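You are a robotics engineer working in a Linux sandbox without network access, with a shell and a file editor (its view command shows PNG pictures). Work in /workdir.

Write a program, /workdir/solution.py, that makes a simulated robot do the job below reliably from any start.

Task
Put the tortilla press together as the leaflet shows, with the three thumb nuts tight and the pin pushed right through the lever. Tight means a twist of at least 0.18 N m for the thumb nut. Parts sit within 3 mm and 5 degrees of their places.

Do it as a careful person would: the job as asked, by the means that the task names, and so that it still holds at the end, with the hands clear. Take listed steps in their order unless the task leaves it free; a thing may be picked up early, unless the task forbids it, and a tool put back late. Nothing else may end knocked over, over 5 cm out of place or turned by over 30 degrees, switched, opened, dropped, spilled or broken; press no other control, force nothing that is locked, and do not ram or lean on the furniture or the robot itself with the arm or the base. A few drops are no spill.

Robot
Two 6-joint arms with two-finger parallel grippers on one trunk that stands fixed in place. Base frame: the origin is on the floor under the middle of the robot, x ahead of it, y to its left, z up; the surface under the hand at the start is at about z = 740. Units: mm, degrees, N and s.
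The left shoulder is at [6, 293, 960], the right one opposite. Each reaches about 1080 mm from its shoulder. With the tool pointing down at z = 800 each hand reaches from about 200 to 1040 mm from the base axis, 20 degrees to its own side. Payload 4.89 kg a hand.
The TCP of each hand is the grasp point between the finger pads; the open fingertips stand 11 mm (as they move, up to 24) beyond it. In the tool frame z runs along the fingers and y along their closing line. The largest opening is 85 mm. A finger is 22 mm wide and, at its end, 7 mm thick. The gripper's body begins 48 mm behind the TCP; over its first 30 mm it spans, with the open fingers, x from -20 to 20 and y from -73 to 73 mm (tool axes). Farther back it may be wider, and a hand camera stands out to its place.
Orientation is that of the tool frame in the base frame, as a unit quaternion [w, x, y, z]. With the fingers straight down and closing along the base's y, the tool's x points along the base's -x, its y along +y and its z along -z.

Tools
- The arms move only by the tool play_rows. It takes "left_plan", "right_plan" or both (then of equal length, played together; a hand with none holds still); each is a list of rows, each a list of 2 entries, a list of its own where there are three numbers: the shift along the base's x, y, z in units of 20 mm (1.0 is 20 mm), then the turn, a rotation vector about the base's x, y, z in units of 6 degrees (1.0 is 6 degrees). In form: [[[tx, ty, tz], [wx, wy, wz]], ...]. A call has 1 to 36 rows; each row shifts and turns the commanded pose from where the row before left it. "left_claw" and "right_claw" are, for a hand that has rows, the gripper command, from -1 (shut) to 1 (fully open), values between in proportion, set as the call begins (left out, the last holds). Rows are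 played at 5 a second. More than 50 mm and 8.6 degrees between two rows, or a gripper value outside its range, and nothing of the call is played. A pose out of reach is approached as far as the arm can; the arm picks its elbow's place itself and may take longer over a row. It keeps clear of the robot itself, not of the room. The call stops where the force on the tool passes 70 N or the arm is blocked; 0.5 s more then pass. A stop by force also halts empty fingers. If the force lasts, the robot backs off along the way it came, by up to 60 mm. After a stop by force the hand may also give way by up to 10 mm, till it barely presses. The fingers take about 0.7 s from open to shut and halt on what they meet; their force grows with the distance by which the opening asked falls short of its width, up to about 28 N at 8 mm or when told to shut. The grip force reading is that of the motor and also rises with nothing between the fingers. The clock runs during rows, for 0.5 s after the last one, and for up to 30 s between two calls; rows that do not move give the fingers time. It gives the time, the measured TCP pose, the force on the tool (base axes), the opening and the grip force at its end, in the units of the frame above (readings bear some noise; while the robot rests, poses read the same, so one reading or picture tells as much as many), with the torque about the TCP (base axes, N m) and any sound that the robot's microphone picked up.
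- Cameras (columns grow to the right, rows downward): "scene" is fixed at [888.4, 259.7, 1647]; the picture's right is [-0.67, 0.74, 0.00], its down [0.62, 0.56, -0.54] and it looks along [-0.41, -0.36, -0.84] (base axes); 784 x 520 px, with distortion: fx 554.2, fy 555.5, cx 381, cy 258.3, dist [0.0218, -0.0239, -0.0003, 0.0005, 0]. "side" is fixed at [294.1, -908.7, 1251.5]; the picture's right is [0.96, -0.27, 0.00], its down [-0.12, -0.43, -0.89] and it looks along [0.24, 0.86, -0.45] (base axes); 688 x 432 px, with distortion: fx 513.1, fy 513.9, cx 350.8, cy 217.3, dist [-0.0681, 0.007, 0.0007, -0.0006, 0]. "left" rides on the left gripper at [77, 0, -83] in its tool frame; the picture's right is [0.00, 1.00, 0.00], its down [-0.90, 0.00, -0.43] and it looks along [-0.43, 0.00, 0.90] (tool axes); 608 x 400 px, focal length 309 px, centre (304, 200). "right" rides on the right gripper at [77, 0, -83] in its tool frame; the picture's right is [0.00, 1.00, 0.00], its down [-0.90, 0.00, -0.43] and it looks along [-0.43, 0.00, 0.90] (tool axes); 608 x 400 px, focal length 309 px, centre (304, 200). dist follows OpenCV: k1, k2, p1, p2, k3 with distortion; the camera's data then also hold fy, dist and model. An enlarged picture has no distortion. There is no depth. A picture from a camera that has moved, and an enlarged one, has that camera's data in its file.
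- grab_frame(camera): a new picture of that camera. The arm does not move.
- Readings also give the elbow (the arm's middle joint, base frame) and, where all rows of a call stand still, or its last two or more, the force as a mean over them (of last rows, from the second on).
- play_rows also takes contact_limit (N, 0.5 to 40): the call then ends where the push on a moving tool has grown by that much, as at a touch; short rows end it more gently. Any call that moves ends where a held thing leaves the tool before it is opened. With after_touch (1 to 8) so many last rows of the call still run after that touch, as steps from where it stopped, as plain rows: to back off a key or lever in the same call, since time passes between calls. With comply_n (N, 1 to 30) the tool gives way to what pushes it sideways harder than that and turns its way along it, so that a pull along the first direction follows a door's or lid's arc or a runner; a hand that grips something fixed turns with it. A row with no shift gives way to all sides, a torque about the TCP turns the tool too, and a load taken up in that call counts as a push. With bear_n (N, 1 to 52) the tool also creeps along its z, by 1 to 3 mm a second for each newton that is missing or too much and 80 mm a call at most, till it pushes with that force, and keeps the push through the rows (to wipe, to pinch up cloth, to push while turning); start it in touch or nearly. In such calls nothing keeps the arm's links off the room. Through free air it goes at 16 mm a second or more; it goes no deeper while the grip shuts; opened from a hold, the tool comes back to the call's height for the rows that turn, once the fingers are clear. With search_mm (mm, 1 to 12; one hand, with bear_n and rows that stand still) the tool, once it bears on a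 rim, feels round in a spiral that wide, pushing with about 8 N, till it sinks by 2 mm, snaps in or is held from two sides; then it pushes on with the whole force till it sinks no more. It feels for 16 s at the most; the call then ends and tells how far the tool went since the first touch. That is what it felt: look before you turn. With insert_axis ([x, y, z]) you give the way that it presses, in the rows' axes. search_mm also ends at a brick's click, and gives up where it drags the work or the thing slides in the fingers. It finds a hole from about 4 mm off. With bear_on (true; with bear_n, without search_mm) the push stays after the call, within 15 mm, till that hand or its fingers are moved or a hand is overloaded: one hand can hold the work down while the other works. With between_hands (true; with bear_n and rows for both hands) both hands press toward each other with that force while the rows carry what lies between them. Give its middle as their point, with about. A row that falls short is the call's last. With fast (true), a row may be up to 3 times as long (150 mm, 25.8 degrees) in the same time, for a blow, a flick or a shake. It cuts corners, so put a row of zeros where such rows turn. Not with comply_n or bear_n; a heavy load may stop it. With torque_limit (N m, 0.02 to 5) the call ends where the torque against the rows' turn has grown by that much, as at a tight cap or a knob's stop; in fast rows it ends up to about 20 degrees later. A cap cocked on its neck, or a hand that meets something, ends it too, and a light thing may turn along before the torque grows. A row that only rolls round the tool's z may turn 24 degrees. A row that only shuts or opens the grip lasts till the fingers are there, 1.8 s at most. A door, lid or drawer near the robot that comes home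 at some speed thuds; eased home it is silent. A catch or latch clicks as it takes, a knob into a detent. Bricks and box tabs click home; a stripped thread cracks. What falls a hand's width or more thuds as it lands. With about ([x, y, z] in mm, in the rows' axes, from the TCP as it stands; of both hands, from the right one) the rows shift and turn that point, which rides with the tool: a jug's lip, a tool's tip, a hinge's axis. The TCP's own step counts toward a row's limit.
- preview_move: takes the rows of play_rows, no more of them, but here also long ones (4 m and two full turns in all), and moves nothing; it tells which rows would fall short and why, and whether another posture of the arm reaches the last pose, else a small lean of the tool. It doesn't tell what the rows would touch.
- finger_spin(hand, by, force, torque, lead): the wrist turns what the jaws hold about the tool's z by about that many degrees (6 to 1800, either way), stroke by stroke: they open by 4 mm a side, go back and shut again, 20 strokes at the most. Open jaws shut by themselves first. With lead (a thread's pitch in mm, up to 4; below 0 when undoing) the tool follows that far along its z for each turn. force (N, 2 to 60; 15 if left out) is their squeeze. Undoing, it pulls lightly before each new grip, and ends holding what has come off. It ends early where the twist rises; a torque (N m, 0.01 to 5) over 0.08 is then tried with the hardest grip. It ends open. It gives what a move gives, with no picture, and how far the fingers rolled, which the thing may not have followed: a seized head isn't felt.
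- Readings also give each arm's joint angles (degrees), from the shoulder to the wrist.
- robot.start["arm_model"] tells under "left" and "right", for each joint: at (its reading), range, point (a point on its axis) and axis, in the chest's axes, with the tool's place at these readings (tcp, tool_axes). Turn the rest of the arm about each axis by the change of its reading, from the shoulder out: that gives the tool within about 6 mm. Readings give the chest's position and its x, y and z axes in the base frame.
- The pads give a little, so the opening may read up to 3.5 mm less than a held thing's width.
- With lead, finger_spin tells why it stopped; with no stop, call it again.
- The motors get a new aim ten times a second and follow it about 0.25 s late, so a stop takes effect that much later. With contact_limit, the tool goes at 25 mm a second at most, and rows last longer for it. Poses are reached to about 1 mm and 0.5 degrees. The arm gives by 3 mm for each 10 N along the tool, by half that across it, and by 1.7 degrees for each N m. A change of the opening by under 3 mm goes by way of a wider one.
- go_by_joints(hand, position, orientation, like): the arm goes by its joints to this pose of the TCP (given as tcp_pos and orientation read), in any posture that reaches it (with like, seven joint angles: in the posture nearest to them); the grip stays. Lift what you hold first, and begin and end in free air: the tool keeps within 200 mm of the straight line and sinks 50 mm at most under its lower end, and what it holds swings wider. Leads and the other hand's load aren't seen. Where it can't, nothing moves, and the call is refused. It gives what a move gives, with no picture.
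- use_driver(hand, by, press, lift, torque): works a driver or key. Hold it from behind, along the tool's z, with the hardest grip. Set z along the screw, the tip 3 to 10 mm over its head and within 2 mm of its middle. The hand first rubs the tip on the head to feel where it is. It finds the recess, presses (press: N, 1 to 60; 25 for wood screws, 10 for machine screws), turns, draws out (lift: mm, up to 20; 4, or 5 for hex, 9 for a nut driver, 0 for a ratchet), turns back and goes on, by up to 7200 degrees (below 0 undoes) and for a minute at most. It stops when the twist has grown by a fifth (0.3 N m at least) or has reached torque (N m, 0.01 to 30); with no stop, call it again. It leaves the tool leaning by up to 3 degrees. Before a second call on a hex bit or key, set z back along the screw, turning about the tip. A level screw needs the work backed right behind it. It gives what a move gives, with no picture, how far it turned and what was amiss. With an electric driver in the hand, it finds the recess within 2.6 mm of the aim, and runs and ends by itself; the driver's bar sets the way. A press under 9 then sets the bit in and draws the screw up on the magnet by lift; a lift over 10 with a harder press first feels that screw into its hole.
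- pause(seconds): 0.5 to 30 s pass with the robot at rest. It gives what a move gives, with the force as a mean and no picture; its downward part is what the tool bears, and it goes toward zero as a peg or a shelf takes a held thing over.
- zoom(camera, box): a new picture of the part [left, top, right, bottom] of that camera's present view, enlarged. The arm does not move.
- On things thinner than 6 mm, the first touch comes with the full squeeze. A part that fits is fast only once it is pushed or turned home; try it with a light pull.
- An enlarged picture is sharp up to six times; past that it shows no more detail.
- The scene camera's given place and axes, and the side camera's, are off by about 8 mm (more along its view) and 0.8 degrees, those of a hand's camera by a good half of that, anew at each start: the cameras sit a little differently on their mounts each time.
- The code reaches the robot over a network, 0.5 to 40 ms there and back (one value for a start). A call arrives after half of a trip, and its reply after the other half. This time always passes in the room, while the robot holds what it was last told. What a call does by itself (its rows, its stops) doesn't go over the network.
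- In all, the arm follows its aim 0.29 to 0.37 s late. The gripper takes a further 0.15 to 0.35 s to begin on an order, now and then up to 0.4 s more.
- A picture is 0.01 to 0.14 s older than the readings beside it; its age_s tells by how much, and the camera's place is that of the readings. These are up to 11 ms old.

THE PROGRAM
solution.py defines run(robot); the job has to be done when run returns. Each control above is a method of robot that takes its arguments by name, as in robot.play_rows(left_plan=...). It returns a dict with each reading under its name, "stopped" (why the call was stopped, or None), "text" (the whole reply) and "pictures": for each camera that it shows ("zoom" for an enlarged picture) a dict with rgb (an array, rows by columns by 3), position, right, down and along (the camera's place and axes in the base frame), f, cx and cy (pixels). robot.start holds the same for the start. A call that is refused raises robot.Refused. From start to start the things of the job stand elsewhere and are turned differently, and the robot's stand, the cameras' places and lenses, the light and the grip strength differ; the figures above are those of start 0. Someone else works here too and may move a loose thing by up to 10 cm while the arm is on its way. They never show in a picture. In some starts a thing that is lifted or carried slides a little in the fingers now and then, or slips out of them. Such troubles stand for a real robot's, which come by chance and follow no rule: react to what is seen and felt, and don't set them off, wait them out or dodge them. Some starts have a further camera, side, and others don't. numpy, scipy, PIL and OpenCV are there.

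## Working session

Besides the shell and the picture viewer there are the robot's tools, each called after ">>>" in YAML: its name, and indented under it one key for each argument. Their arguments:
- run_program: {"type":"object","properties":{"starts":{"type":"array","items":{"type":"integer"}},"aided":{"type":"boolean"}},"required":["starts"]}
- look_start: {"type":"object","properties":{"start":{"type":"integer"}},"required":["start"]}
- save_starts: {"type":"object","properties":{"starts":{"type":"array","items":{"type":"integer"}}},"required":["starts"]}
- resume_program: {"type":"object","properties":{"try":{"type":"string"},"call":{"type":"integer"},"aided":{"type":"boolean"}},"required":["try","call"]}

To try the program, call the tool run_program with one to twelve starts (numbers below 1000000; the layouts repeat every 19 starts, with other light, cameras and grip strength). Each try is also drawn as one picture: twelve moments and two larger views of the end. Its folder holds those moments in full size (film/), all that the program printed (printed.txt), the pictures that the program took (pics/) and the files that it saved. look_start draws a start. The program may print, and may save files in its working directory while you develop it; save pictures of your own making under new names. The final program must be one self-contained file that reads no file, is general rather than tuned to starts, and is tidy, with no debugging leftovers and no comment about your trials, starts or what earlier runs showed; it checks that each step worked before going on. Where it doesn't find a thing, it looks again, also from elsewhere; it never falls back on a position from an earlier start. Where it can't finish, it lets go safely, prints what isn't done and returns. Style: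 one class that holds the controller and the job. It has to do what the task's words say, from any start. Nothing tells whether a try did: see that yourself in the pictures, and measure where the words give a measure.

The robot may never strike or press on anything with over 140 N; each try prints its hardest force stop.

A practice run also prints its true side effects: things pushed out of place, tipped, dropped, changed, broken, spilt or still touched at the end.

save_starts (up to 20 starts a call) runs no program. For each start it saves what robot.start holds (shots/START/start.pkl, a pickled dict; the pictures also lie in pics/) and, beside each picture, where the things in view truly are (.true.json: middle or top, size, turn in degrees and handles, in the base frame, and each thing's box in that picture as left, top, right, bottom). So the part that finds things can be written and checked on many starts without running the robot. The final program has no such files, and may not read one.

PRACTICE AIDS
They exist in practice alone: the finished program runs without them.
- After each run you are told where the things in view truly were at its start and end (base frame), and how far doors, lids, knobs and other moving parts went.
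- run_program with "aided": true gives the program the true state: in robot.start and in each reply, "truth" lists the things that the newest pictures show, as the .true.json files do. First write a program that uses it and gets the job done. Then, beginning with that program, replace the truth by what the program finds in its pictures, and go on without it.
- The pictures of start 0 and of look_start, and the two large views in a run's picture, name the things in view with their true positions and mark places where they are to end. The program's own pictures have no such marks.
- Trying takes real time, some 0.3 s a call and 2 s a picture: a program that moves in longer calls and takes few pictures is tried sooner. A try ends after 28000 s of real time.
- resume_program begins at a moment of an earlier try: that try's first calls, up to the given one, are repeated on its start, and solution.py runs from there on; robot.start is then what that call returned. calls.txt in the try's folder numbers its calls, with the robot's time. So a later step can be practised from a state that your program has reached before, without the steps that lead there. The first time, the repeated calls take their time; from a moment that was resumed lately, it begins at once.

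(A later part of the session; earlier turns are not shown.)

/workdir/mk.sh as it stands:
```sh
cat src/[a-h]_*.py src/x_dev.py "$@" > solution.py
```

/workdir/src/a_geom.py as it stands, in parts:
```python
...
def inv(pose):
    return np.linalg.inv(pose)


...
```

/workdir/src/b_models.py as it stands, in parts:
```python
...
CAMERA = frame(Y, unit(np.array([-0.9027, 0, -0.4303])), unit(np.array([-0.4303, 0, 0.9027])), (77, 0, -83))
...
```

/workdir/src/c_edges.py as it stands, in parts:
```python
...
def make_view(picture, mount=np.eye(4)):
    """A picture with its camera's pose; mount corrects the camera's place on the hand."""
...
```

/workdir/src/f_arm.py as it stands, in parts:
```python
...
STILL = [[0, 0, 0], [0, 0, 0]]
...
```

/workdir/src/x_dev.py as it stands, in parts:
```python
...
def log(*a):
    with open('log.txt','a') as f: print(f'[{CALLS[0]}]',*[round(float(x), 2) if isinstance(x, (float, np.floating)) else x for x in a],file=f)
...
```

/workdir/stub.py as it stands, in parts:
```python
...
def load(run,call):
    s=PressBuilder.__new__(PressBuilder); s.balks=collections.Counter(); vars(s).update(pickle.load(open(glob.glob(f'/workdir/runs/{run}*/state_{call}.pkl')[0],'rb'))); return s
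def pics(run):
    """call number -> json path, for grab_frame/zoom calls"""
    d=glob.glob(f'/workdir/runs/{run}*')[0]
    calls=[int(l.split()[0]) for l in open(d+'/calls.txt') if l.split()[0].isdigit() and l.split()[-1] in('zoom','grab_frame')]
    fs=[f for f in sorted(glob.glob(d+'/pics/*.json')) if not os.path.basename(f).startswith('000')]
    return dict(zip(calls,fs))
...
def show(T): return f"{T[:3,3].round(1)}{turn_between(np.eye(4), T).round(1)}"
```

>>> run_program:
  starts: [93,94,96,75,98,99,100,101,102,103]

```text
start 93: the program ran to its end; ended at 1610 s after 626 calls; force stops 0; side effects: none; picture: runs/034_start93/film.png
truly, at the start (base frame, mm): tortilla press base middle [491.0, -15.0, 773.0], turned -90.0 degrees; pressing plate middle [431.0, 214.0, 774.0], turned -89.0 degrees; hinge block middle [593.0, 218.0, 754.0], turned -89.0 degrees; lever fork middle [630.0, -207.0, 788.0], turned -112.0 degrees; press lever middle [501.0, -362.0, 759.0], turned -89.0 degrees; lever pin middle [537.0, -237.0, 766.0], turned -179.0 degrees; thumb nut middle [462.0, -200.0, 756.0], turned 91.0 degrees; thumb nut middle [429.0, -311.0, 756.0], turned -164.0 degrees; thumb nut middle [348.0, -226.0, 756.0], turned -100.0 degrees; notched parts board middle [498.0, -274.0, 753.0], turned -89.0 degrees; plain parts board middle [478.0, 216.0, 744.0], turned -89.0 degrees; press leaflet middle [832.0, -67.0, 873.0], turned -79.0 degrees
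truly, at the end (base frame, mm): tortilla press base middle [490.0, -16.0, 773.0], turned -89.0 degrees; pressing plate middle [497.0, -15.0, 791.0], turned -89.0 degrees; hinge block middle [594.0, -15.0, 787.0], turned -89.0 degrees; lever fork middle [380.0, -17.0, 805.0], turned -89.0 degrees; press lever middle [492.0, -17.0, 829.0], turned -90.0 degrees; lever pin middle [380.0, -23.0, 828.0], turned -177.0 degrees; thumb nut middle [379.0, 43.0, 785.0], turned 129.0 degrees; thumb nut middle [604.0, -14.0, 801.0], turned -173.0 degrees; thumb nut middle [380.0, -77.0, 785.0], turned -53.0 degrees; notched parts board middle [498.0, -274.0, 753.0], turned -89.0 degrees; plain parts board middle [478.0, 215.0, 744.0], turned -89.0 degrees
The press is together.

start 94: the program ran to its end; ended at 1709 s after 653 calls; force stops 0; side effects: none; picture: runs/034_start94/film.png
truly, at the start (base frame, mm): tortilla press base middle [491.0, 25.0, 773.0], turned -94.0 degrees; pressing plate middle [454.0, 270.0, 774.0], turned -90.0 degrees; hinge block middle [616.0, 270.0, 754.0], turned -90.0 degrees; lever fork middle [667.0, -223.0, 788.0], turned -7.0 degrees; press lever middle [451.0, -383.0, 756.0], turned 127.0 degrees; lever pin middle [554.0, -186.0, 766.0], turned -179.0 degrees; thumb nut middle [466.0, -126.0, 756.0], turned -131.0 degrees; thumb nut middle [446.0, -238.0, 756.0], turned -115.0 degrees; thumb nut middle [323.0, -204.0, 748.0], turned -1.0 degrees; plain parts board middle [501.0, 270.0, 744.0], turned -90.0 degrees; notched parts board middle [516.0, -224.0, 753.0], turned -89.0 degrees; press leaflet middle [818.0, 31.0, 873.0], turned -91.0 degrees
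truly, at the end (base frame, mm): tortilla press base middle [488.0, 23.0, 773.0], turned -96.0 degrees; pressing plate middle [494.0, 21.0, 791.0], turned -96.0 degrees; hinge block middle [591.0, 11.0, 787.0], turned -96.0 degrees; lever fork middle [379.0, 35.0, 805.0], turned 84.0 degrees; press lever middle [490.0, 23.0, 829.0], turned -97.0 degrees; lever pin middle [377.0, 30.0, 828.0], turned 174.0 degrees; thumb nut middle [385.0, 94.0, 785.0], turned -120.0 degrees; thumb nut middle [601.0, 11.0, 801.0], turned -121.0 degrees; thumb nut middle [372.0, -25.0, 785.0], turned 30.0 degrees; plain parts board middle [501.0, 270.0, 744.0], turned -90.0 degrees; notched parts board middle [515.0, -224.0, 753.0], turned -89.0 degrees
Trouble: the fingers didn't close on the first nut as they should
The press is together.

start 96: the program ran to its end; ended at 1728 s after 691 calls; force stops 0; side effects: none; picture: runs/034_start96/film.png
truly, at the start (base frame, mm): tortilla press base middle [499.0, -22.0, 773.0], turned -91.0 degrees; pressing plate middle [429.0, 208.0, 774.0], turned -92.0 degrees; hinge block middle [591.0, 203.0, 754.0], turned -92.0 degrees; lever fork middle [620.0, -270.0, 788.0], turned -96.0 degrees; press lever middle [496.0, -371.0, 759.0], turned -96.0 degrees; lever pin middle [546.0, -250.0, 766.0], turned 174.0 degrees; thumb nut middle [476.0, -205.0, 756.0], turned 84.0 degrees; thumb nut middle [517.0, -321.0, 756.0], turned -80.0 degrees; thumb nut middle [420.0, -250.0, 756.0], turned 27.0 degrees; plain parts board middle [476.0, 206.0, 744.0], turned -92.0 degrees; press leaflet middle [823.0, -67.0, 873.0], turned -99.0 degrees; notched parts board middle [503.0, -283.0, 753.0], turned -96.0 degrees
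truly, at the end (base frame, mm): tortilla press base middle [497.0, -23.0, 773.0], turned -91.0 degrees; pressing plate middle [504.0, -22.0, 791.0], turned -91.0 degrees; hinge block middle [600.0, -25.0, 787.0], turned -91.0 degrees; lever fork middle [388.0, -20.0, 805.0], turned -91.0 degrees; press lever middle [500.0, -23.0, 829.0], turned -91.0 degrees; lever pin middle [387.0, -25.0, 828.0], turned 178.0 degrees; thumb nut middle [385.0, -80.0, 785.0], turned 121.0 degrees; thumb nut middle [611.0, -25.0, 801.0], turned -120.0 degrees; thumb nut middle [388.0, 40.0, 785.0], turned 67.0 degrees; notched parts board middle [503.0, -283.0, 753.0], turned -96.0 degrees; plain parts board middle [476.0, 206.0, 744.0], turned -92.0 degrees
Trouble: the first nut slipped out of the fingers
Trouble: the second nut slipped out of the fingers
The press is together.

start 75: the program ran to its end; ended at 1605 s after 623 calls; force stops 0; side effects: none; picture: runs/034_start75/film.png
truly, at the start (base frame, mm): tortilla press base middle [491.0, 25.0, 773.0], turned -94.0 degrees; pressing plate middle [454.0, 270.0, 774.0], turned -90.0 degrees; hinge block middle [616.0, 270.0, 754.0], turned -90.0 degrees; lever fork middle [667.0, -223.0, 788.0], turned -7.0 degrees; press lever middle [451.0, -383.0, 756.0], turned 127.0 degrees; lever pin middle [554.0, -186.0, 766.0], turned -179.0 degrees; thumb nut middle [466.0, -126.0, 756.0], turned -131.0 degrees; thumb nut middle [446.0, -238.0, 756.0], turned -115.0 degrees; thumb nut middle [322.0, -204.0, 748.0], turned -1.0 degrees; plain parts board middle [501.0, 270.0, 744.0], turned -90.0 degrees; press leaflet middle [818.0, 30.0, 873.0], turned -91.0 degrees; notched parts board middle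 [516.0, -224.0, 753.0], turned -89.0 degrees
truly, at the end (base frame, mm): tortilla press base middle [489.0, 24.0, 773.0], turned -94.0 degrees; pressing plate middle [495.0, 22.0, 791.0], turned -94.0 degrees; hinge block middle [592.0, 18.0, 787.0], turned -94.0 degrees; lever fork middle [379.0, 31.0, 805.0], turned 87.0 degrees; press lever middle [490.0, 24.0, 829.0], turned -93.0 degrees; lever pin middle [378.0, 26.0, 828.0], turned 176.0 degrees; thumb nut middle [383.0, 91.0, 785.0], turned -116.0 degrees; thumb nut middle [602.0, 17.0, 801.0], turned -118.0 degrees; thumb nut middle [375.0, -29.0, 785.0], turned 33.0 degrees; plain parts board middle [501.0, 270.0, 744.0], turned -90.0 degrees; notched parts board middle [516.0, -224.0, 753.0], turned -89.0 degrees
The press is together.

start 98: the program ran to its end; ended at 2026 s after 728 calls; force stops 0; side effects: none; picture: runs/034_start98/film.png
truly, at the start (base frame, mm): tortilla press base middle [688.0, 39.0, 773.0], turned -87.0 degrees; pressing plate middle [604.0, 270.0, 774.0], turned -90.0 degrees; hinge block middle [766.0, 270.0, 754.0], turned -90.0 degrees; lever fork middle [785.0, -199.0, 788.0], turned 74.0 degrees; press lever middle [659.0, -333.0, 759.0], turned -86.0 degrees; lever pin middle [686.0, -206.0, 766.0], turned -176.0 degrees; thumb nut middle [517.0, -151.0, 756.0], turned 111.0 degrees; thumb nut middle [558.0, -258.0, 756.0], turned 122.0 degrees; thumb nut middle [472.0, -224.0, 754.0], turned 89.0 degrees; notched parts board middle [650.0, -246.0, 753.0], turned -86.0 degrees; plain parts board middle [651.0, 270.0, 744.0], turned -90.0 degrees
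truly, at the end (base frame, mm): tortilla press base middle [687.0, 40.0, 773.0], turned -88.0 degrees; pressing plate middle [693.0, 41.0, 791.0], turned -88.0 degrees; hinge block middle [790.0, 44.0, 787.0], turned -88.0 degrees; lever fork middle [577.0, 37.0, 805.0], turned 92.0 degrees; press lever middle [689.0, 41.0, 829.0], turned -88.0 degrees; lever pin middle [578.0, 32.0, 828.0], turned -178.0 degrees; thumb nut middle [801.0, 44.0, 801.0], turned 97.0 degrees; thumb nut middle [575.0, 96.0, 785.0], turned 162.0 degrees; thumb nut middle [579.0, -24.0, 785.0], turned 131.0 degrees; plain parts board middle [651.0, 270.0, 744.0], turned -90.0 degrees; notched parts board middle [650.0, -246.0, 753.0], turned -86.0 degrees
Trouble: the plate slipped out of the fingers
Trouble: the third nut slipped out of the fingers
Trouble: the lever slipped out of the fingers
The press is together.

start 99: the program ran to its end; ended at 1545 s after 620 calls; force stops 0; side effects: none; picture: runs/034_start99/film.png
truly, at the start (base frame, mm): tortilla press base middle [629.0, 44.0, 773.0], turned -87.0 degrees; pressing plate middle [584.0, 263.0, 774.0], turned -90.0 degrees; hinge block middle [745.0, 263.0, 754.0], turned -90.0 degrees; lever fork middle [766.0, -146.0, 788.0], turned -74.0 degrees; press lever middle [653.0, -308.0, 759.0], turned -90.0 degrees; lever pin middle [690.0, -183.0, 766.0], turned -180.0 degrees; thumb nut middle [624.0, -137.0, 756.0], turned 48.0 degrees; thumb nut middle [647.0, -256.0, 756.0], turned -84.0 degrees; thumb nut middle [482.0, -177.0, 750.0], turned -37.0 degrees; plain parts board middle [630.0, 263.0, 744.0], turned -90.0 degrees; notched parts board middle [651.0, -220.0, 753.0], turned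 -90.0 degrees
truly, at the end (base frame, mm): tortilla press base middle [628.0, 43.0, 773.0], turned -86.0 degrees; pressing plate middle [634.0, 44.0, 791.0], turned -86.0 degrees; hinge block middle [730.0, 51.0, 787.0], turned -86.0 degrees; lever fork middle [518.0, 34.0, 805.0], turned -85.0 degrees; press lever middle [629.0, 42.0, 829.0], turned -86.0 degrees; lever pin middle [518.0, 29.0, 828.0], turned -176.0 degrees; thumb nut middle [513.0, 95.0, 785.0], turned 101.0 degrees; thumb nut middle [741.0, 51.0, 801.0], turned -77.0 degrees; thumb nut middle [522.0, -25.0, 785.0], turned -86.0 degrees; plain parts board middle [630.0, 263.0, 744.0], turned -90.0 degrees; notched parts board middle [652.0, -220.0, 753.0], turned -90.0 degrees
The press is together.

start 100: the program ran to its end; ended at 1687 s after 673 calls; force stops 0; side effects: none; picture: runs/034_start100/film.png
truly, at the start (base frame, mm): tortilla press base middle [706.0, -50.0, 773.0], turned -92.0 degrees; pressing plate middle [604.0, 170.0, 774.0], turned -90.0 degrees; hinge block middle [766.0, 170.0, 754.0], turned -90.0 degrees; lever fork middle [878.0, -364.0, 757.0], turned 96.0 degrees; press lever middle [653.0, -408.0, 759.0], turned -90.0 degrees; lever pin middle [690.0, -283.0, 766.0], turned -180.0 degrees; thumb nut middle [630.0, -231.0, 756.0], turned -107.0 degrees; thumb nut middle [597.0, -310.0, 756.0], turned 162.0 degrees; thumb nut middle [529.0, -258.0, 756.0], turned 14.0 degrees; notched parts board middle [651.0, -320.0, 753.0], turned -90.0 degrees; plain parts board middle [651.0, 170.0, 744.0], turned -90.0 degrees
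truly, at the end (base frame, mm): tortilla press base middle [704.0, -50.0, 773.0], turned -92.0 degrees; pressing plate middle [710.0, -51.0, 791.0], turned -92.0 degrees; hinge block middle [807.0, -54.0, 787.0], turned -91.0 degrees; lever fork middle [594.0, -47.0, 805.0], turned -92.0 degrees; press lever middle [706.0, -51.0, 829.0], turned -92.0 degrees; lever pin middle [594.0, -52.0, 828.0], turned 178.0 degrees; thumb nut middle [591.0, -107.0, 785.0], turned -56.0 degrees; thumb nut middle [595.0, 13.0, 785.0], turned -145.0 degrees; thumb nut middle [817.0, -54.0, 801.0], turned 4.0 degrees; notched parts board middle [651.0, -320.0, 753.0], turned -90.0 degrees
Trouble: the hand met something on its way down
Trouble: the hand met something on its way down
The press is together.

start 101: the program ran to its end; ended at 1646 s after 645 calls; force stops 0; side effects: none; picture: runs/034_start101/film.png
truly, at the start (base frame, mm): tortilla press base middle [620.0, -16.0, 773.0], turned 81.0 degrees; pressing plate middle [554.0, 220.0, 774.0], turned -90.0 degrees; hinge block middle [716.0, 220.0, 754.0], turned -90.0 degrees; lever fork middle [767.0, -276.0, 788.0], turned -175.0 degrees; press lever middle [598.0, -355.0, 759.0], turned -92.0 degrees; lever pin middle [659.0, -227.0, 766.0], turned 177.0 degrees; thumb nut middle [558.0, -198.0, 756.0], turned 56.0 degrees; thumb nut middle [599.0, -293.0, 756.0], turned 155.0 degrees; thumb nut middle [418.0, -290.0, 748.0], turned 40.0 degrees; plain parts board middle [601.0, 220.0, 744.0], turned -90.0 degrees; notched parts board middle [617.0, -261.0, 753.0], turned -93.0 degrees
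truly, at the end (base frame, mm): tortilla press base middle [619.0, -17.0, 773.0], turned 80.0 degrees; pressing plate middle [613.0, -16.0, 791.0], turned 80.0 degrees; hinge block middle [517.0, 0.0, 787.0], turned 80.0 degrees; lever fork middle [728.0, -36.0, 805.0], turned -100.0 degrees; press lever middle [618.0, -17.0, 829.0], turned 80.0 degrees; lever pin middle [729.0, -31.0, 828.0], turned -10.0 degrees; thumb nut middle [507.0, 2.0, 801.0], turned 58.0 degrees; thumb nut middle [717.0, -95.0, 785.0], turned -150.0 degrees; thumb nut middle [738.0, 23.0, 785.0], turned 88.0 degrees; notched parts board middle [617.0, -261.0, 753.0], turned -93.0 degrees; plain parts board middle [601.0, 220.0, 744.0], turned -90.0 degrees
The press is together.

start 102: the program ran to its end; ended at 951 s after 443 calls; force stops 0; side effects: none; picture: runs/034_start102/film.png
truly, at the start (base frame, mm): tortilla press base middle [452.0, -2.0, 773.0], turned -91.0 degrees; pressing plate middle [454.0, 208.0, 774.0], turned -90.0 degrees; hinge block middle [649.0, 61.0, 751.0], turned -120.0 degrees; lever fork middle [617.0, -242.0, 788.0], turned -89.0 degrees; press lever middle [428.0, -362.0, 759.0], turned -85.0 degrees; lever pin middle [541.0, -231.0, 766.0], turned -179.0 degrees; thumb nut middle [496.0, -189.0, 756.0], turned -45.0 degrees; thumb nut middle [452.0, -296.0, 756.0], turned 158.0 degrees; thumb nut middle [380.0, -251.0, 756.0], turned 134.0 degrees; plain parts board middle [501.0, 208.0, 744.0], turned -90.0 degrees; press leaflet middle [840.0, -37.0, 873.0], turned -91.0 degrees; notched parts board middle [502.0, -268.0, 753.0], turned -89.0 degrees
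truly, at the end (base frame, mm): tortilla press base middle [452.0, -2.0, 773.0], turned -91.0 degrees; pressing plate middle [458.0, -1.0, 791.0], turned -92.0 degrees; hinge block middle [555.0, -4.0, 787.0], turned -92.0 degrees; lever fork middle [617.0, -242.0, 788.0], turned -89.0 degrees; press lever middle [428.0, -362.0, 759.0], turned -85.0 degrees; lever pin middle [541.0, -231.0, 766.0], turned -179.0 degrees; thumb nut middle [565.0, -5.0, 807.0], turned -136.0 degrees; thumb nut middle [452.0, -296.0, 756.0], turned 158.0 degrees; thumb nut middle [380.0, -251.0, 756.0], turned 134.0 degrees; notched parts board middle [502.0, -268.0, 753.0], turned -89.0 degrees; plain parts board middle [501.0, 208.0, 744.0], turned -90.0 degrees
Trouble: the fingers lost the first nut
Trouble: the fingers lost the first nut
Trouble: the fingers lost the first nut
Trouble: the fingers lost the first nut
Trouble: the fingers lost the first nut
Trouble: the fingers lost the first nut
Trouble: the fingers lost the first nut
Trouble: the fingers lost the first nut
Trouble: the fingers lost the first nut
Trouble: the fingers lost the first nut
Trouble: the fingers lost the first nut
Trouble: the fingers lost the first nut
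Trouble: the fingers lost the first nut
Not done, or not made sure of: first nut, fork, second nut, third nut, lever, pin.

start 103: the program ran to its end; ended at 1604 s after 614 calls; force stops 0; side effects: none; picture: runs/034_start103/film.png
truly, at the start (base frame, mm): tortilla press base middle [617.0, -71.0, 773.0], turned 87.0 degrees; pressing plate middle [554.0, 170.0, 774.0], turned -90.0 degrees; hinge block middle [716.0, 170.0, 754.0], turned -90.0 degrees; lever fork middle [708.0, -258.0, 788.0], turned -87.0 degrees; press lever middle [549.0, -449.0, 754.0], turned -100.0 degrees; lever pin middle [648.0, -279.0, 766.0], turned 177.0 degrees; thumb nut middle [550.0, -251.0, 756.0], turned 56.0 degrees; thumb nut middle [534.0, -335.0, 756.0], turned 113.0 degrees; thumb nut middle [472.0, -297.0, 756.0], turned 105.0 degrees; notched parts board middle [606.0, -314.0, 753.0], turned -93.0 degrees; plain parts board middle [601.0, 170.0, 744.0], turned -90.0 degrees
truly, at the end (base frame, mm): tortilla press base middle [616.0, -72.0, 773.0], turned 87.0 degrees; pressing plate middle [610.0, -71.0, 791.0], turned 87.0 degrees; hinge block middle [512.0, -67.0, 787.0], turned 88.0 degrees; lever fork middle [726.0, -78.0, 805.0], turned -93.0 degrees; press lever middle [614.0, -72.0, 829.0], turned 87.0 degrees; lever pin middle [727.0, -73.0, 828.0], turned -3.0 degrees; thumb nut middle [723.0, -137.0, 785.0], turned 93.0 degrees; thumb nut middle [502.0, -66.0, 801.0], turned 92.0 degrees; thumb nut middle [729.0, -17.0, 785.0], turned 152.0 degrees; notched parts board middle [606.0, -314.0, 753.0], turned -93.0 degrees
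The press is together.
```

```bash
cd /workdir; grep -n "ROUND first nut" runs/034_start102/log.txt | head -3; sed -n '/ROUND first nut 0/,$p' runs/034_start102/log.txt | head -70 | cut -c1-260; echo ....; grep -h "tighten\|stop.*gap\|TROUBLE" runs/034_start102/log.txt | cut -c1-200 | tail -32; echo; grep -B14 -A12 "met something" runs/034_start100/log.txt | cut -c1-300
```

```text
65:[114] ROUND first nut 0 left
83:[141] ROUND first nut 1 right
98:[166] ROUND first nut 2 right
[114] ROUND first nut 0 left
[119]   press [450.8  -2.4 740.2][-0.  -0.  -1.1] [0.73] moved [-0.87  0.27  0.28] (0, 0, 0) (0, 0, 0)
[119]   base [450.7  -2.5 740.2][-0. -0. -1.] [-0.1  -0.09  0.06]
[123]   find first nut [ 495.6 -189.   756.9][ -0.  -0. -45.] [0.82, 0.82, 0.82, 0.47] [101, 100, 100, 46] merit 0.86 off 3.55
[123]   misses first nut along [50.49 50.49] across 197.13 
[123]   grasp first nut slant 0.0 askew 0.0 dislike 0.0 True yaw -0.05
[126]   before first nut 0.78 [ 0.12 -0.44 -0.07  0.04  0.74  0.26]
[127]     settled 1 [-0.19  0.82  0.    0.26 -0.13  0.03]
[128]     settled 0 [-0.29  0.12  0.24  0.26 -0.13  0.03]
[131]   grip first nut 0.84 [-0.1 -0.4 -0.9 -0.1  0.2 -0.1]
[131]   slide [ 0.07 -0.39  0.9 ] [ 0.   -0.38  1.  ] turn [-0.07  0.21 -0.15]
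[131]   route first nut [[496, -189, 121], [505, -163, 121], [515, -136, 121], [525, -110, 121], [535, -83, 121], [545, -57, 121], [555, -30, 121], [565, -4, 121]]
[135]   grip first nut 0.86 [-0.5 -0.1  0.8 -0.   0.  -0.1]
[135]   slide [ 0.53  0.06 -0.75] [ 0.06 -0.06 -0.06] turn [-0.03  0.04 -0.06]
[136]   press [450.5  -3.  740.2][-0. -0. -1.] [0.73] moved [-0.25 -0.45  0.03] (0, 0, 0) (0, 0, 0)
[138]     settled 1 [ 0.21  0.48 -0.    0.31 -0.08  0.18]
[139]     stop stopped in row 8 (right hand): the force on the tool changed by as much as was asked; the commanded pose now l [565.1   -4.36 826.02] [-0.8, -0.5, -0.3] 27.0
[139]   pushed first nut lacking 1.35 [-0.8, -0.5, -0.3] [0.03, 0.01, 0.01]
[141] ROUND first nut 1 right
[146]   press [450.8  -2.4 740.2][-0. -0. -1.] [0.75] moved [0.08 0.09 0.01] (0, 0, 0) (0, 0, 0)
[146]   base [450.8  -2.4 740.2][-0. -0. -1.] [ 0.04 -0.03  0.01]
[150]   find first nut [564.9  -4.8 807.6][-0.5 -0.8 28.5] [0.71, 0.71, 0.71, 0.44] [79, 79, 79, 39] merit 0.77 off 0.6
[150]   misses first nut along [-0.24 -0.24] across 0.55 [[-0.4, -0.4, 0.2], [-0.4, -0.4, 0.2]]
[150]   tighten first nut yaw 60 0.21 height 0.24
[152]   before first nut 0.82 [ 0.09 -0.38  1.27 -0.45  0.13  0.31]
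[153]     settled 1 [ 0.05 -0.37  0.    0.08 -0.26  0.03]
[155]     settled 1 [-0.35  0.03 -0.19 -0.19 -0.01  0.03]
[156] TROUBLE the fingers lost the first nut
[158] ROUND block 1 right
[162]   press [451.   -2.4 740.2][ 0. -0. -1.] [0.73] moved [0.11 0.09 0.03] (0, 0, 0) (0, 0, 0)
[162]   base [450.9  -2.4 740.2][ 0. -0. -1.] [-0.08 -0.02 -0.01]
[166]   find block [555.2  -4.  787. ][ 0.  -0.  -1.1] [0.82, 0.84, 0.84, 0.6] [219, 181, 181, 113] merit 0.75 off 0.58
[166]   misses block along [-0.03 -0.03 -0.03] across 0.35 [[0.2, 0.1, 0.0], [0.3, 0.1, 0.0], [0.3, 0.2, 0.0]]
[166] ROUND first nut 2 right
[170]   press [450.9  -2.2 740.2][ 0.  -0.  -0.9] [0.74] moved [0.   0.21 0.05] (0, 0, 0) (0, 0, 0)
[170]   base [450.8  -2.2 740.2][ 0.  -0.  -0.9] [-0.04 -0.04 -0.02]
[174]   find first nut [565.4  -4.8 807.9][   0.3   -1.3 -116.3] [0.68, 0.67, 0.68, 0.43] [73, 72, 73, 36] merit 0.74 off 0.58
[174]   misses first nut along [-0.47 -0.47] across 0.72 [[0.1, -0.7, 0.5], [0.1, -0.7, 0.5]]
[174]   tighten first nut yaw 60 0.21 height 0.47
[176]   before first nut 0.83 [-0.23 -0.19  0.57 -0.29  0.22  0.49]
[176]     settled 0 [-0.53 -0.25 -0.   -0.13  0.09  0.12]
[178]     settled 1 [ 0.57 -0.45  0.   -0.13  0.09  0.12]
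[179] TROUBLE the fingers lost the first nut
[181] ROUND block 1 right
[185]   press [450.7  -2.3 740.2][-0.   0.  -0.9] [0.71] moved [-0.13 -0.11 -0.01] (0, 0, 0) (0, 0, 0)
[185]   base [450.7  -2.4 740.2][-0.  0. -1.] [-0.01 -0.11 -0.02]
[189]   find block [554.9  -4.1 787.7][-0.2 -0.  -1.1] [0.84, 0.84, 0.83, 0.65] [225, 225, 225, 160] merit 0.77 off 0.66
[189]   misses block along [-0.68 -0.68 -0.68] across 0.24 [[0.0, 0.0, 0.7], [0.2, 0.0, 0.7], [0.1, 0.1, 0.7]]
[189] ROUND first nut 3 right
[193]   press [450.6  -2.4 740.2][-0.  -0.  -0.9] [0.72] moved [-0.07  0.06  0.05] (0, 0, 0) (0, 0, 0)
[193]   base [450.7  -2.5 740.2][-0.  -0.  -0.9] [ 0.03 -0.13 -0.04]
[197]   find first nut [564.6  -4.8 807.9][-0.2  0.5 93.2] [0.79, 0.79, 0.79, 0.47] [95, 95, 95, 46] merit 0.82 off 0.63
[197]   misses first nut along [-0.5 -0.5] across 0.67 [[-0.5, -0.4, 0.5], [-0.5, -0.4, 0.5]]
[197]   tighten first nut yaw 60 0.21 height 0.5
[199]   before first nut 0.82 [ 0.28 -0.49  0.88 -0.23  0.46  0.4 ]
[200]     settled 1 [ 0.79 -0.2   0.    0.35  0.1  -0.25]
[202]     settled 1 [ 0.39 -0.1  -0.42 -0.16  0.08 -0.25]
[203] TROUBLE the fingers lost the first nut
[205] ROUND block 1 right
[209]   press [450.9  -2.2 740.2][-0. -0. -1.] [0.72] moved [ 0.21  0.29 -0.02] (0, 0, 0) (0, 0, 0)
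[209]   base [450.9  -2.2 740.2][-0.  0. -1.] [-0.02 -0.03 -0.  ]
[213]   find block [554.6  -4.1 787.7][-0.3  0.4 -1.1] [0.81, 0.81, 0.81, 0.63] [227, 227, 227, 158] merit 0.76 off 0.49
[213]   misses block along [-0.75 -0.75 -0.75] across 0.44 [[-0.4, -0.1, 0.8], [-0.2, -0.1, 0.8], [-0.3, -0.0, 0.8]]
[213] ROUND first nut 4 right
[217]   press [450.7  -2.2 740.2][-0. -0. -1.] [0.74] moved [-0.14  0.06 -0.  ] (0, 0, 0) (0, 0, 0)
[217]   base [450.7  -2.3 740.2][-0.  0. -1.] [ 0.01 -0.09 -0.02]
[221]   find first nut [564.8  -4.8 808. ][ -0.4  -0.1 -57.7] [0.66, 0.65, 0.66, 0.43] [69, 68, 69, 38] merit 0.74 off 0.18
[221]   misses first nut along [-0.59 -0.59] across 0.67 [[-0.4, -0.5, 0.6], [-0.4, -0.5, 0.6]]
[221]   tighten first nut yaw 60 0.21 height 0.59
[223]   before first nut 0.83 [ 0.13 -0.12  0.7  -0.32  0.09  0.71]
....
[150]   tighten first nut yaw 60 0.21 height 0.24
[156] TROUBLE the fingers lost the first nut
[174]   tighten first nut yaw 60 0.21 height 0.47
[179] TROUBLE the fingers lost the first nut
[197]   tighten first nut yaw 60 0.21 height 0.5
[203] TROUBLE the fingers lost the first nut
[221]   tighten first nut yaw 60 0.21 height 0.59
[227] TROUBLE the fingers lost the first nut
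[245]   tighten first nut yaw 60 0.21 height 0.12
[249] TROUBLE the fingers lost the first nut
[267]   tighten first nut yaw 60 0.21 height 0.39
[272] TROUBLE the fingers lost the first nut
[290]   tighten first nut yaw 60 0.21 height 0.16
[295] TROUBLE the fingers lost the first nut
[313]   tighten first nut yaw 60 0.21 height 0.18
[318] TROUBLE the fingers lost the first nut
[336]   tighten first nut yaw 60 0.21 height 0.48
[341] TROUBLE the fingers lost the first nut
[359]   tighten first nut yaw 60 0.21 height 0.01
[364] TROUBLE the fingers lost the first nut
[382]   tighten first nut yaw 60 0.21 height 0.06
[386] TROUBLE the fingers lost the first nut
[404]   tighten first nut yaw 60 0.21 height 0.6
[409] TROUBLE the fingers lost the first nut
[427]   tighten first nut yaw 60 0.21 height 0.25
[432] TROUBLE the fingers lost the first nut

[259] ROUND fork 1 right
[264]   press [706.4 -49.3 740. ][-0.   0.  -2.1] [0.67] moved [ 0.14 -0.23  0.03] (0, 0, 0) (4, 4, 1.5)
[264]   base [706.3 -49.2 740. ][-0.   0.  -2.1] [-0.13  0.11 -0.  ]
[268]   find fork [ 786.8 -242.   765.4][ 23.4 -88.1  23.3] [0.84, 0.84, 0.84] [375, 375, 375] merit 0.81 off 1.54
[268]   misses fork along [-0.42 -0.38 63.98] across 292.64 
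[268]   grasp fork slant 45.34 askew 45.0 dislike 5.63 True yaw 29.84
[271]   before fork 0.78 [-1.71 -0.97  0.26  0.15  0.08 -0.  ]
[272]     settled 1 [ 0.12  0.32  0.27 -0.14 -0.21 -0.01]
[273]     settled 0 [ 0.26  0.58  0.04 -0.14 -0.21 -0.01]
[276]   grip fork 0.79 [-0.2 -0.1 -1.2  0.1  0.3  0. ]
[276]   slide [-0.54 -0.46  1.12] [ 0.04 -0.11  1.06] turn [0.06 0.34 0.01]
[276]   set down fork [ 711.5 -261.   749.5][ 0.   0.  30.2] slant 44.78
[276]   route fork [[732, -273, 89], [731, -271, 88], [730, -270, 88], [729, -269, 87], [727, -267, 86], [726, -266, 85], [725, -264, 84], [724, -263, 83], [722, -261, 83], [721, -260, 84], [720, -258, 85], [719, -257, 85]]
[279]     stop stopped in row 14 (right hand): the force on the tool changed by as much as was asked; the commanded pose now  [ 718.98 -256.83  833.69] [-0.5, -0.9, 0.9] 48.2
[279] TROUBLE the hand met something on its way down
[280]   grip fork 0.84 [ 1.3  0.  -1.4 -0.1  0.3 -0. ]
[280]   slide [0.1  0.07 1.87] [0.08 0.06 1.58] turn [-0.12  0.3  -0.02]
[280]   set down fork [ 711.5 -261.   749.5][-0.  -0.  29.8] slant 44.48
[280]   route fork [[719, -257, 121]]
[283]     stop stopped in row 21 (right hand): the force on the tool changed by as much as was asked; the commanded pose now  [ 718.9  -256.39  833.45] [0.5, 0.5, 0.8] 48.2
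[283] TROUBLE the hand met something on its way down
[284]     stop stopped in row 2 (right hand): the force on the tool changed by as much as was asked; the commanded pose now l [ 718.9  -256.39  833.45] [0.8, -1.1, 1.1] 48.2
[288] ROUND fork 2 right
[292]   press [706.6 -49.4 740. ][ 0. -0. -2.] [0.72] moved [ 0.32 -0.23  0.06] (0, 0, 0) (0, 0, 0)
[292]   base [706.4 -49.3 740. ][ 0. -0. -2.] [-0.19  0.12  0.  ]
[296]   seek fork [(0.86, [754.0, -238.0, 765.0], 90), (0.86, [754.0, -238.0, 765.0], 90)]
[296]   find fork [ 718.6 -256.1  765.3][-112.3  -26.8 -112.3] [0.9, 0.18, 0.21, 0.9] [357, -91, -68, 356] merit 0.86 off 66.27
[296]   misses fork along [-0.32 -0.32 63.68] across 256.0 
[296]   grasp fork slant 30.0 askew 60.0 dislike 7.5 True yaw 26.88
[299]   before fork 0.87 [ 0.03  0.15  1.27 -0.02 -0.2   0.04]
[299]     settled 0 [ 0.35 -0.62 -0.02  0.13 -0.01  0.17]
[300]     settled 0 [ 0.03  0.08 -0.06  0.13 -0.01  0.17]
[303]   grip fork 0.84 [ 0.8 -0.2 -0.9  0.1 -0.  -0.1]
```

View /workdir/runs/034_start102/film.png

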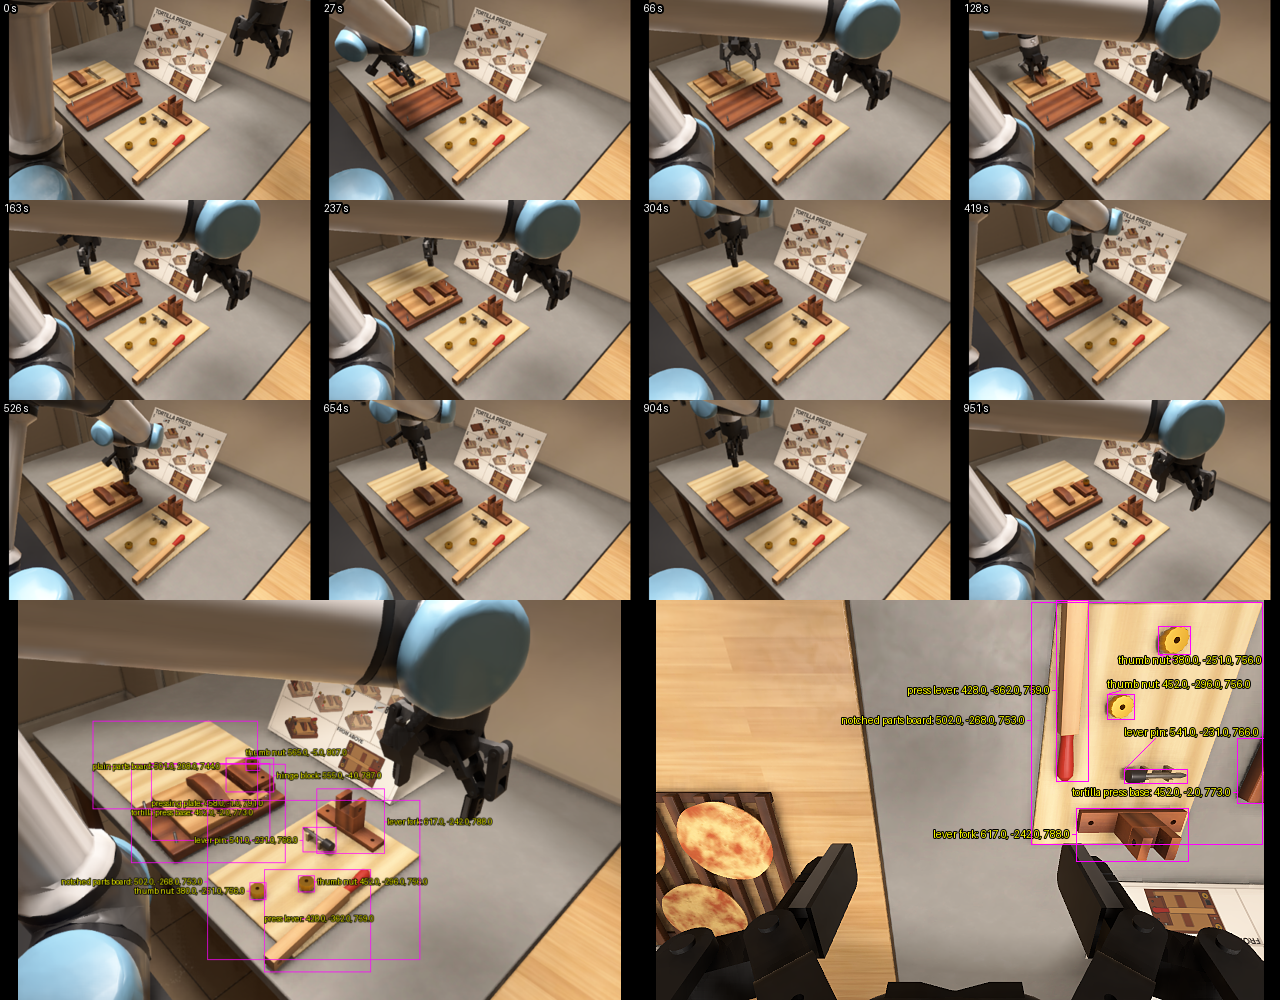

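```bash
cd /workdir && grep "fingers lost" runs/0[23]*/log.txt | grep -v 034_start102; sed -n 150,160p runs/034_start102/calls.txt | tr '\n' ';'; cat > main_res.py <<'EOF'
def run(robot):
    log(robot.start['text'])
    for i in range(3):
        r=robot.play_rows(right_plan=[STILL]*2); log(r['text'])
EOF
sh mk.sh main_res.py
```

```text
runs/026_start72/log.txt:[211] TROUBLE the fingers lost the first nut
runs/026_start72/log.txt:[396] TROUBLE the fingers lost the first nut
runs/026_start72/log.txt:[574] TROUBLE the fingers lost the first nut
runs/026_start72/log.txt:[675] TROUBLE the fingers lost the first nut
runs/026_start72/log.txt:[702] TROUBLE the fingers lost the first nut
150 316.7 s zoom;151 319.6 s play_rows;152 319.6 s zoom;153 321.1 s play_rows;154 323.9 s play_rows;155 325.2 s play_rows;156 328.3 s play_rows;157 330.2 s play_rows;158 332.9 s play_rows;159 334.8 s play_rows;160 334.8 s zoom;
```

>>> resume_program:
  try: "034_start102"
  call: 156

```text
start 102: the program ran to its end; ended at 331 s after 3 calls; force stops 0; side effects: none; picture: runs/035_start102/film.png
truly, at the start (base frame, mm): tortilla press base middle [452.0, -2.0, 773.0], turned -91.0 degrees; pressing plate middle [454.0, 208.0, 774.0], turned -90.0 degrees; hinge block middle [649.0, 61.0, 751.0], turned -120.0 degrees; lever fork middle [617.0, -242.0, 788.0], turned -89.0 degrees; press lever middle [428.0, -362.0, 759.0], turned -85.0 degrees; lever pin middle [541.0, -231.0, 766.0], turned -179.0 degrees; thumb nut middle [496.0, -189.0, 756.0], turned -45.0 degrees; thumb nut middle [452.0, -296.0, 756.0], turned 158.0 degrees; thumb nut middle [380.0, -251.0, 756.0], turned 134.0 degrees; plain parts board middle [501.0, 208.0, 744.0], turned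 -90.0 degrees; press leaflet middle [840.0, -37.0, 873.0], turned -91.0 degrees; notched parts board middle [502.0, -268.0, 753.0], turned -89.0 degrees
truly, at the end (base frame, mm): tortilla press base middle [452.0, -2.0, 773.0], turned -91.0 degrees; pressing plate middle [458.0, -1.0, 791.0], turned -91.0 degrees; hinge block middle [556.0, -4.0, 787.0], turned -92.0 degrees; lever fork middle [617.0, -242.0, 788.0], turned -89.0 degrees; press lever middle [428.0, -362.0, 759.0], turned -85.0 degrees; lever pin middle [541.0, -231.0, 766.0], turned -179.0 degrees; thumb nut middle [565.0, -5.0, 807.0], turned -35.0 degrees; thumb nut middle [452.0, -296.0, 756.0], turned 158.0 degrees; thumb nut middle [380.0, -251.0, 756.0], turned 134.0 degrees; plain parts board middle [501.0, 208.0, 744.0], turned -90.0 degrees; press leaflet middle [840.0, -37.0, 873.0], turned -91.0 degrees; notched parts board middle [502.0, -268.0, 753.0], turned -89.0 degrees
```

```bash
cd /workdir && grep -v "left_\|chest\|elbow" runs/035_start102/log.txt | cut -c1-300; grep -n -A8 "tighten first" runs/026_start72/log.txt | head -40 | cut -c1-200
```

```text
[0] clock: 328.0
right_tcp_pos: [563.4, -7.6, 840.2]
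right_orientation: [0.003, 0.008, 1.0, 0.0]
right_contact_force: [-0.1, -0.2, 0.4]
right_torque: [0.0, -0.01, 0.02]
right_finger_gap: 0.1
right_gripper_force: 17.2
right_joint angles: [27.5, 32.0, 0.0, 95.6, 127.8, 90.2, 28.4]
right joints allow a turn about the tool's z of: [140.0, -200.0]
[0] clock: 329.1
right_tcp_pos: [563.4, -7.5, 840.2]
right_orientation: [0.003, 0.008, 1.0, 0.0]
right_contact_force: [-0.3, -0.1, 0.2]
right_mean force: [-0.19, 0.16, 0.1]
right_torque: [-0.02, 0.02, 0.0]
right_finger_gap: 0.1
right_gripper_force: 17.4
right_joint angles: [27.5, 32.0, 0.0, 95.6, 127.8, 90.1, 28.4]
right joints allow a turn about the tool's z of: [140.0, -200.0]
[0] clock: 330.2
right_tcp_pos: [563.4, -7.6, 840.2]
right_orientation: [0.003, 0.008, 1.0, 0.0]
right_contact_force: [0.0, 0.4, 0.1]
right_mean force: [-0.19, -0.03, -0.16]
right_torque: [0.0, 0.04, -0.02]
right_finger_gap: 0.1
right_gripper_force: 17.2
right_joint angles: [27.5, 32.0, 0.0, 95.6, 127.8, 90.1, 28.4]
right joints allow a turn about the tool's z of: [140.0, -200.0]
[0] clock: 331.3
right_tcp_pos: [563.4, -7.6, 840.2]
right_orientation: [0.003, 0.008, 1.0, 0.0]
right_contact_force: [0.9, 0.2, 0.1]
right_mean force: [0.17, -0.05, -0.21]
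right_torque: [-0.01, 0.02, -0.01]
right_finger_gap: 0.1
right_gripper_force: 17.2
right_joint angles: [27.5, 32.0, 0.0, 95.6, 127.8, 90.1, 28.4]
right joints allow a turn about the tool's z of: [140.0, -200.0]
103:[193]   tighten first nut yaw 50 0.2 height -5.8
104-[196]   before first nut 0.81 [ 0.74  0.9  -1.97  1.47 -0.7   0.19]
105-[196]     settled 0 [-0.13 -0.07 -0.    0.04  0.07  0.37]
106-[198]     settled 1 [-0.33  0.63 -0.05 -0.06  0.02 -0.1 ]
107-[211] TROUBLE the fingers lost the first nut
108-[213] ROUND block 4 right
109-[218]   press [641.1 -62.  739.8][ 0.  -0.  -3.7] [0.73 0.38 0.35 0.44 0.45] moved [0.17 0.17 0.05]
110-[218]   base [641.2 -62.2 739.8][ 0.  -0.  -3.7] [ 0.09 -0.13 -0.01]
111-[222]   find block [744.9 -68.1 786.8][-0.5 -0.5 -3.7] [0.84, 0.84, 0.65] merit 0.8 off 0.73
--
118:[230]   tighten first nut yaw 50 0.2 height -5.8
119-[233]   before first nut 0.81 [ 0.44  0.98 -2.19 -0.68  0.07 -0.34]
120-[233]     settled 0 [ 0.32 -0.15  0.   -0.08 -0.2   0.02]
121-[235]     settled 1 [ 0.52  0.25 -0.01 -0.15  0.27  0.02]
122-[346] ROUND first nut 5 right
123-[351]   press [641.  -62.2 739.8][-0.  -0.  -3.7] [0.76 0.4  0.35 0.46 0.45] moved [ 0.23  0.03 -0.04]
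124-[351]   base [641.1 -62.2 739.8][-0.  -0.  -3.7] [ 0.1  -0.05  0.01]
125-[355]   find first nut [754.4 -69.5 800.6][  89.  -154.2   -1.1] [0.73, 0.73, 0.73] merit 0.78 off 1.64
126-[355]   misses first nut along [-10.57  23.41] across 1.25 [[-0.6, 0.2, 10.6], [-1.2, 0.0, -23.4]]
127:[355]   tighten first nut yaw 50 0.2 height -5.8
128-[358]   before first nut 0.75 [ 0.56  0.69 -1.19 -0.19 -1.84  0.36]
129-[358]     settled 0 [-0.81  0.45 -0.   -0.    0.41  0.05]
130-[359]     settled 0 [ 0.19  0.05  0.19  0.06 -0.31  0.05]
131-[396] TROUBLE the fingers lost the first nut
132-[398] ROUND block 5 right
133-[403]   press [640.8 -61.9 739.8][ 0.  -0.  -3.7] [0.67 0.36 0.36 0.46 0.44] moved [-0.27  0.28  0.05]
134-[403]   base [640.9 -62.  739.8][ 0.  -0.  -3.6] [ 0.05 -0.04  0.02]
135-[407]   find block [745.  -68.  787.2][-0.2  0.2 -3.8] [0.85, 0.85, 0.67] merit 0.79 off 0.64
--
142:[415]   tighten first nut yaw 50 0.2 height -5.8
143-[418]   before first nut 0.76 [ 0.37  0.55 -1.02 -0.25 -0.84  0.15]
144-[418]     settled 0 [ 0.27 -0.42  0.   -0.03 -0.14  0.14]
145-[420]     settled 1 [ 0.57 -0.32  0.68 -0.03 -0.14  0.14]
146-[531] ROUND first nut 7 right
147-[536]   press [640.9 -61.8 739.8][ 0.  -0.  -3.7] [0.75 0.37 0.38 0.45 0.46] moved [-0.11  0.24 -0.09]
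148-[536]   base [641.  -61.9 739.8][ 0.  -0.  -3.7] [ 0.09 -0.14  0.06]
149-[540]   find first nut [754.8 -69.6 800.7][ -86.6 -155.4    0.9] [0.74, 0.74, 0.69] merit 0.76 off 0.77
150-[540]   misses first nut along [-10.66  23.33] across 0.78 [[-0.1, -0.4, 10.7], [-0.7, -0.3, -23.3]]
151:[540]   tighten first nut yaw 50 0.2 height -5.8
152-[543]   before first nut 0.81 [ 0.75  1.1  -2.07  0.16 -1.02 -0.11]
```

```bash
cd /workdir && cat > main_res.py <<'EOF'
def run(robot):
    def say(r): log([l for l in r['text'].split('\n') if not l.startswith(('left','chest')) and 'elbow' not in l])
    say(robot.start)
    r=robot.grab_frame(camera='right'); v=make_view(r['pictures']['right']); log(show(v.told@inv(CAMERA)))
    say(robot.play_rows(right_plan=[STILL]*3,right_claw=-1))
    robot.grab_frame(camera='right')
    for i in range(4):
        say(robot.play_rows(right_plan=[[[0,0,0],[0,0,-60/48]]]*2,torque_limit=0.1))
    robot.grab_frame(camera='right')
EOF
sh mk.sh main_res.py; python3 - <<'EOF'
exec(open('stub.py').read())
P=pics('034_start102')
for k in (135,152,176): p=json.load(open(P[k])); p['rgb']=np.zeros((4,4,3)); print(k,show(make_view(p).told@inv(CAMERA)))
for c in (141,158,166): s=load('034_start102',c); print(c,s.arm.side,s.arm.bias,s.arm.table)
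EOF
```

```text
135 [565.8  -3.9 838.7][-21.8 178.5   0.3]
152 [563.5  -3.8 876.2][-88.5 156.4  -0.5]
176 [565.9  -3.8 877.2][-88.5 156.6   0.1]
141 right [ 3.    1.34 -7.58 -0.05  0.08  0.04] 740.1764750459968
158 right [ 1.48  3.64 -7.33 -0.07  0.   -0.  ] 740.1764750459968
166 right [ 0.77  4.28 -7.29  0.03 -0.03 -0.02] 740.1764750459968
```

>>> resume_program:
  try: "034_start102"
  call: 155

```text
start 102: the program ran to its end; ended at 335 s after 8 calls; force stops 0; side effects: none; picture: runs/036_start102/film.png
truly, at the start (base frame, mm): tortilla press base middle [452.0, -2.0, 773.0], turned -91.0 degrees; pressing plate middle [454.0, 208.0, 774.0], turned -90.0 degrees; hinge block middle [649.0, 61.0, 751.0], turned -120.0 degrees; lever fork middle [617.0, -242.0, 788.0], turned -89.0 degrees; press lever middle [428.0, -362.0, 759.0], turned -85.0 degrees; lever pin middle [541.0, -231.0, 766.0], turned -179.0 degrees; thumb nut middle [496.0, -189.0, 756.0], turned -45.0 degrees; thumb nut middle [452.0, -296.0, 756.0], turned 158.0 degrees; thumb nut middle [380.0, -251.0, 756.0], turned 134.0 degrees; plain parts board middle [501.0, 208.0, 744.0], turned -90.0 degrees; press leaflet middle [840.0, -37.0, 873.0], turned -91.0 degrees; notched parts board middle [502.0, -268.0, 753.0], turned -89.0 degrees
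truly, at the end (base frame, mm): tortilla press base middle [452.0, -2.0, 773.0], turned -91.0 degrees; pressing plate middle [458.0, -1.0, 791.0], turned -91.0 degrees; hinge block middle [556.0, -4.0, 787.0], turned -92.0 degrees; lever fork middle [617.0, -242.0, 788.0], turned -89.0 degrees; press lever middle [428.0, -362.0, 759.0], turned -85.0 degrees; lever pin middle [541.0, -231.0, 766.0], turned -179.0 degrees; thumb nut middle [565.0, -5.0, 807.0], turned -32.0 degrees; thumb nut middle [452.0, -296.0, 756.0], turned 158.0 degrees; thumb nut middle [380.0, -251.0, 756.0], turned 134.0 degrees; plain parts board middle [501.0, 208.0, 744.0], turned -90.0 degrees; press leaflet middle [840.0, -37.0, 873.0], turned -91.0 degrees; notched parts board middle [502.0, -268.0, 753.0], turned -89.0 degrees
```

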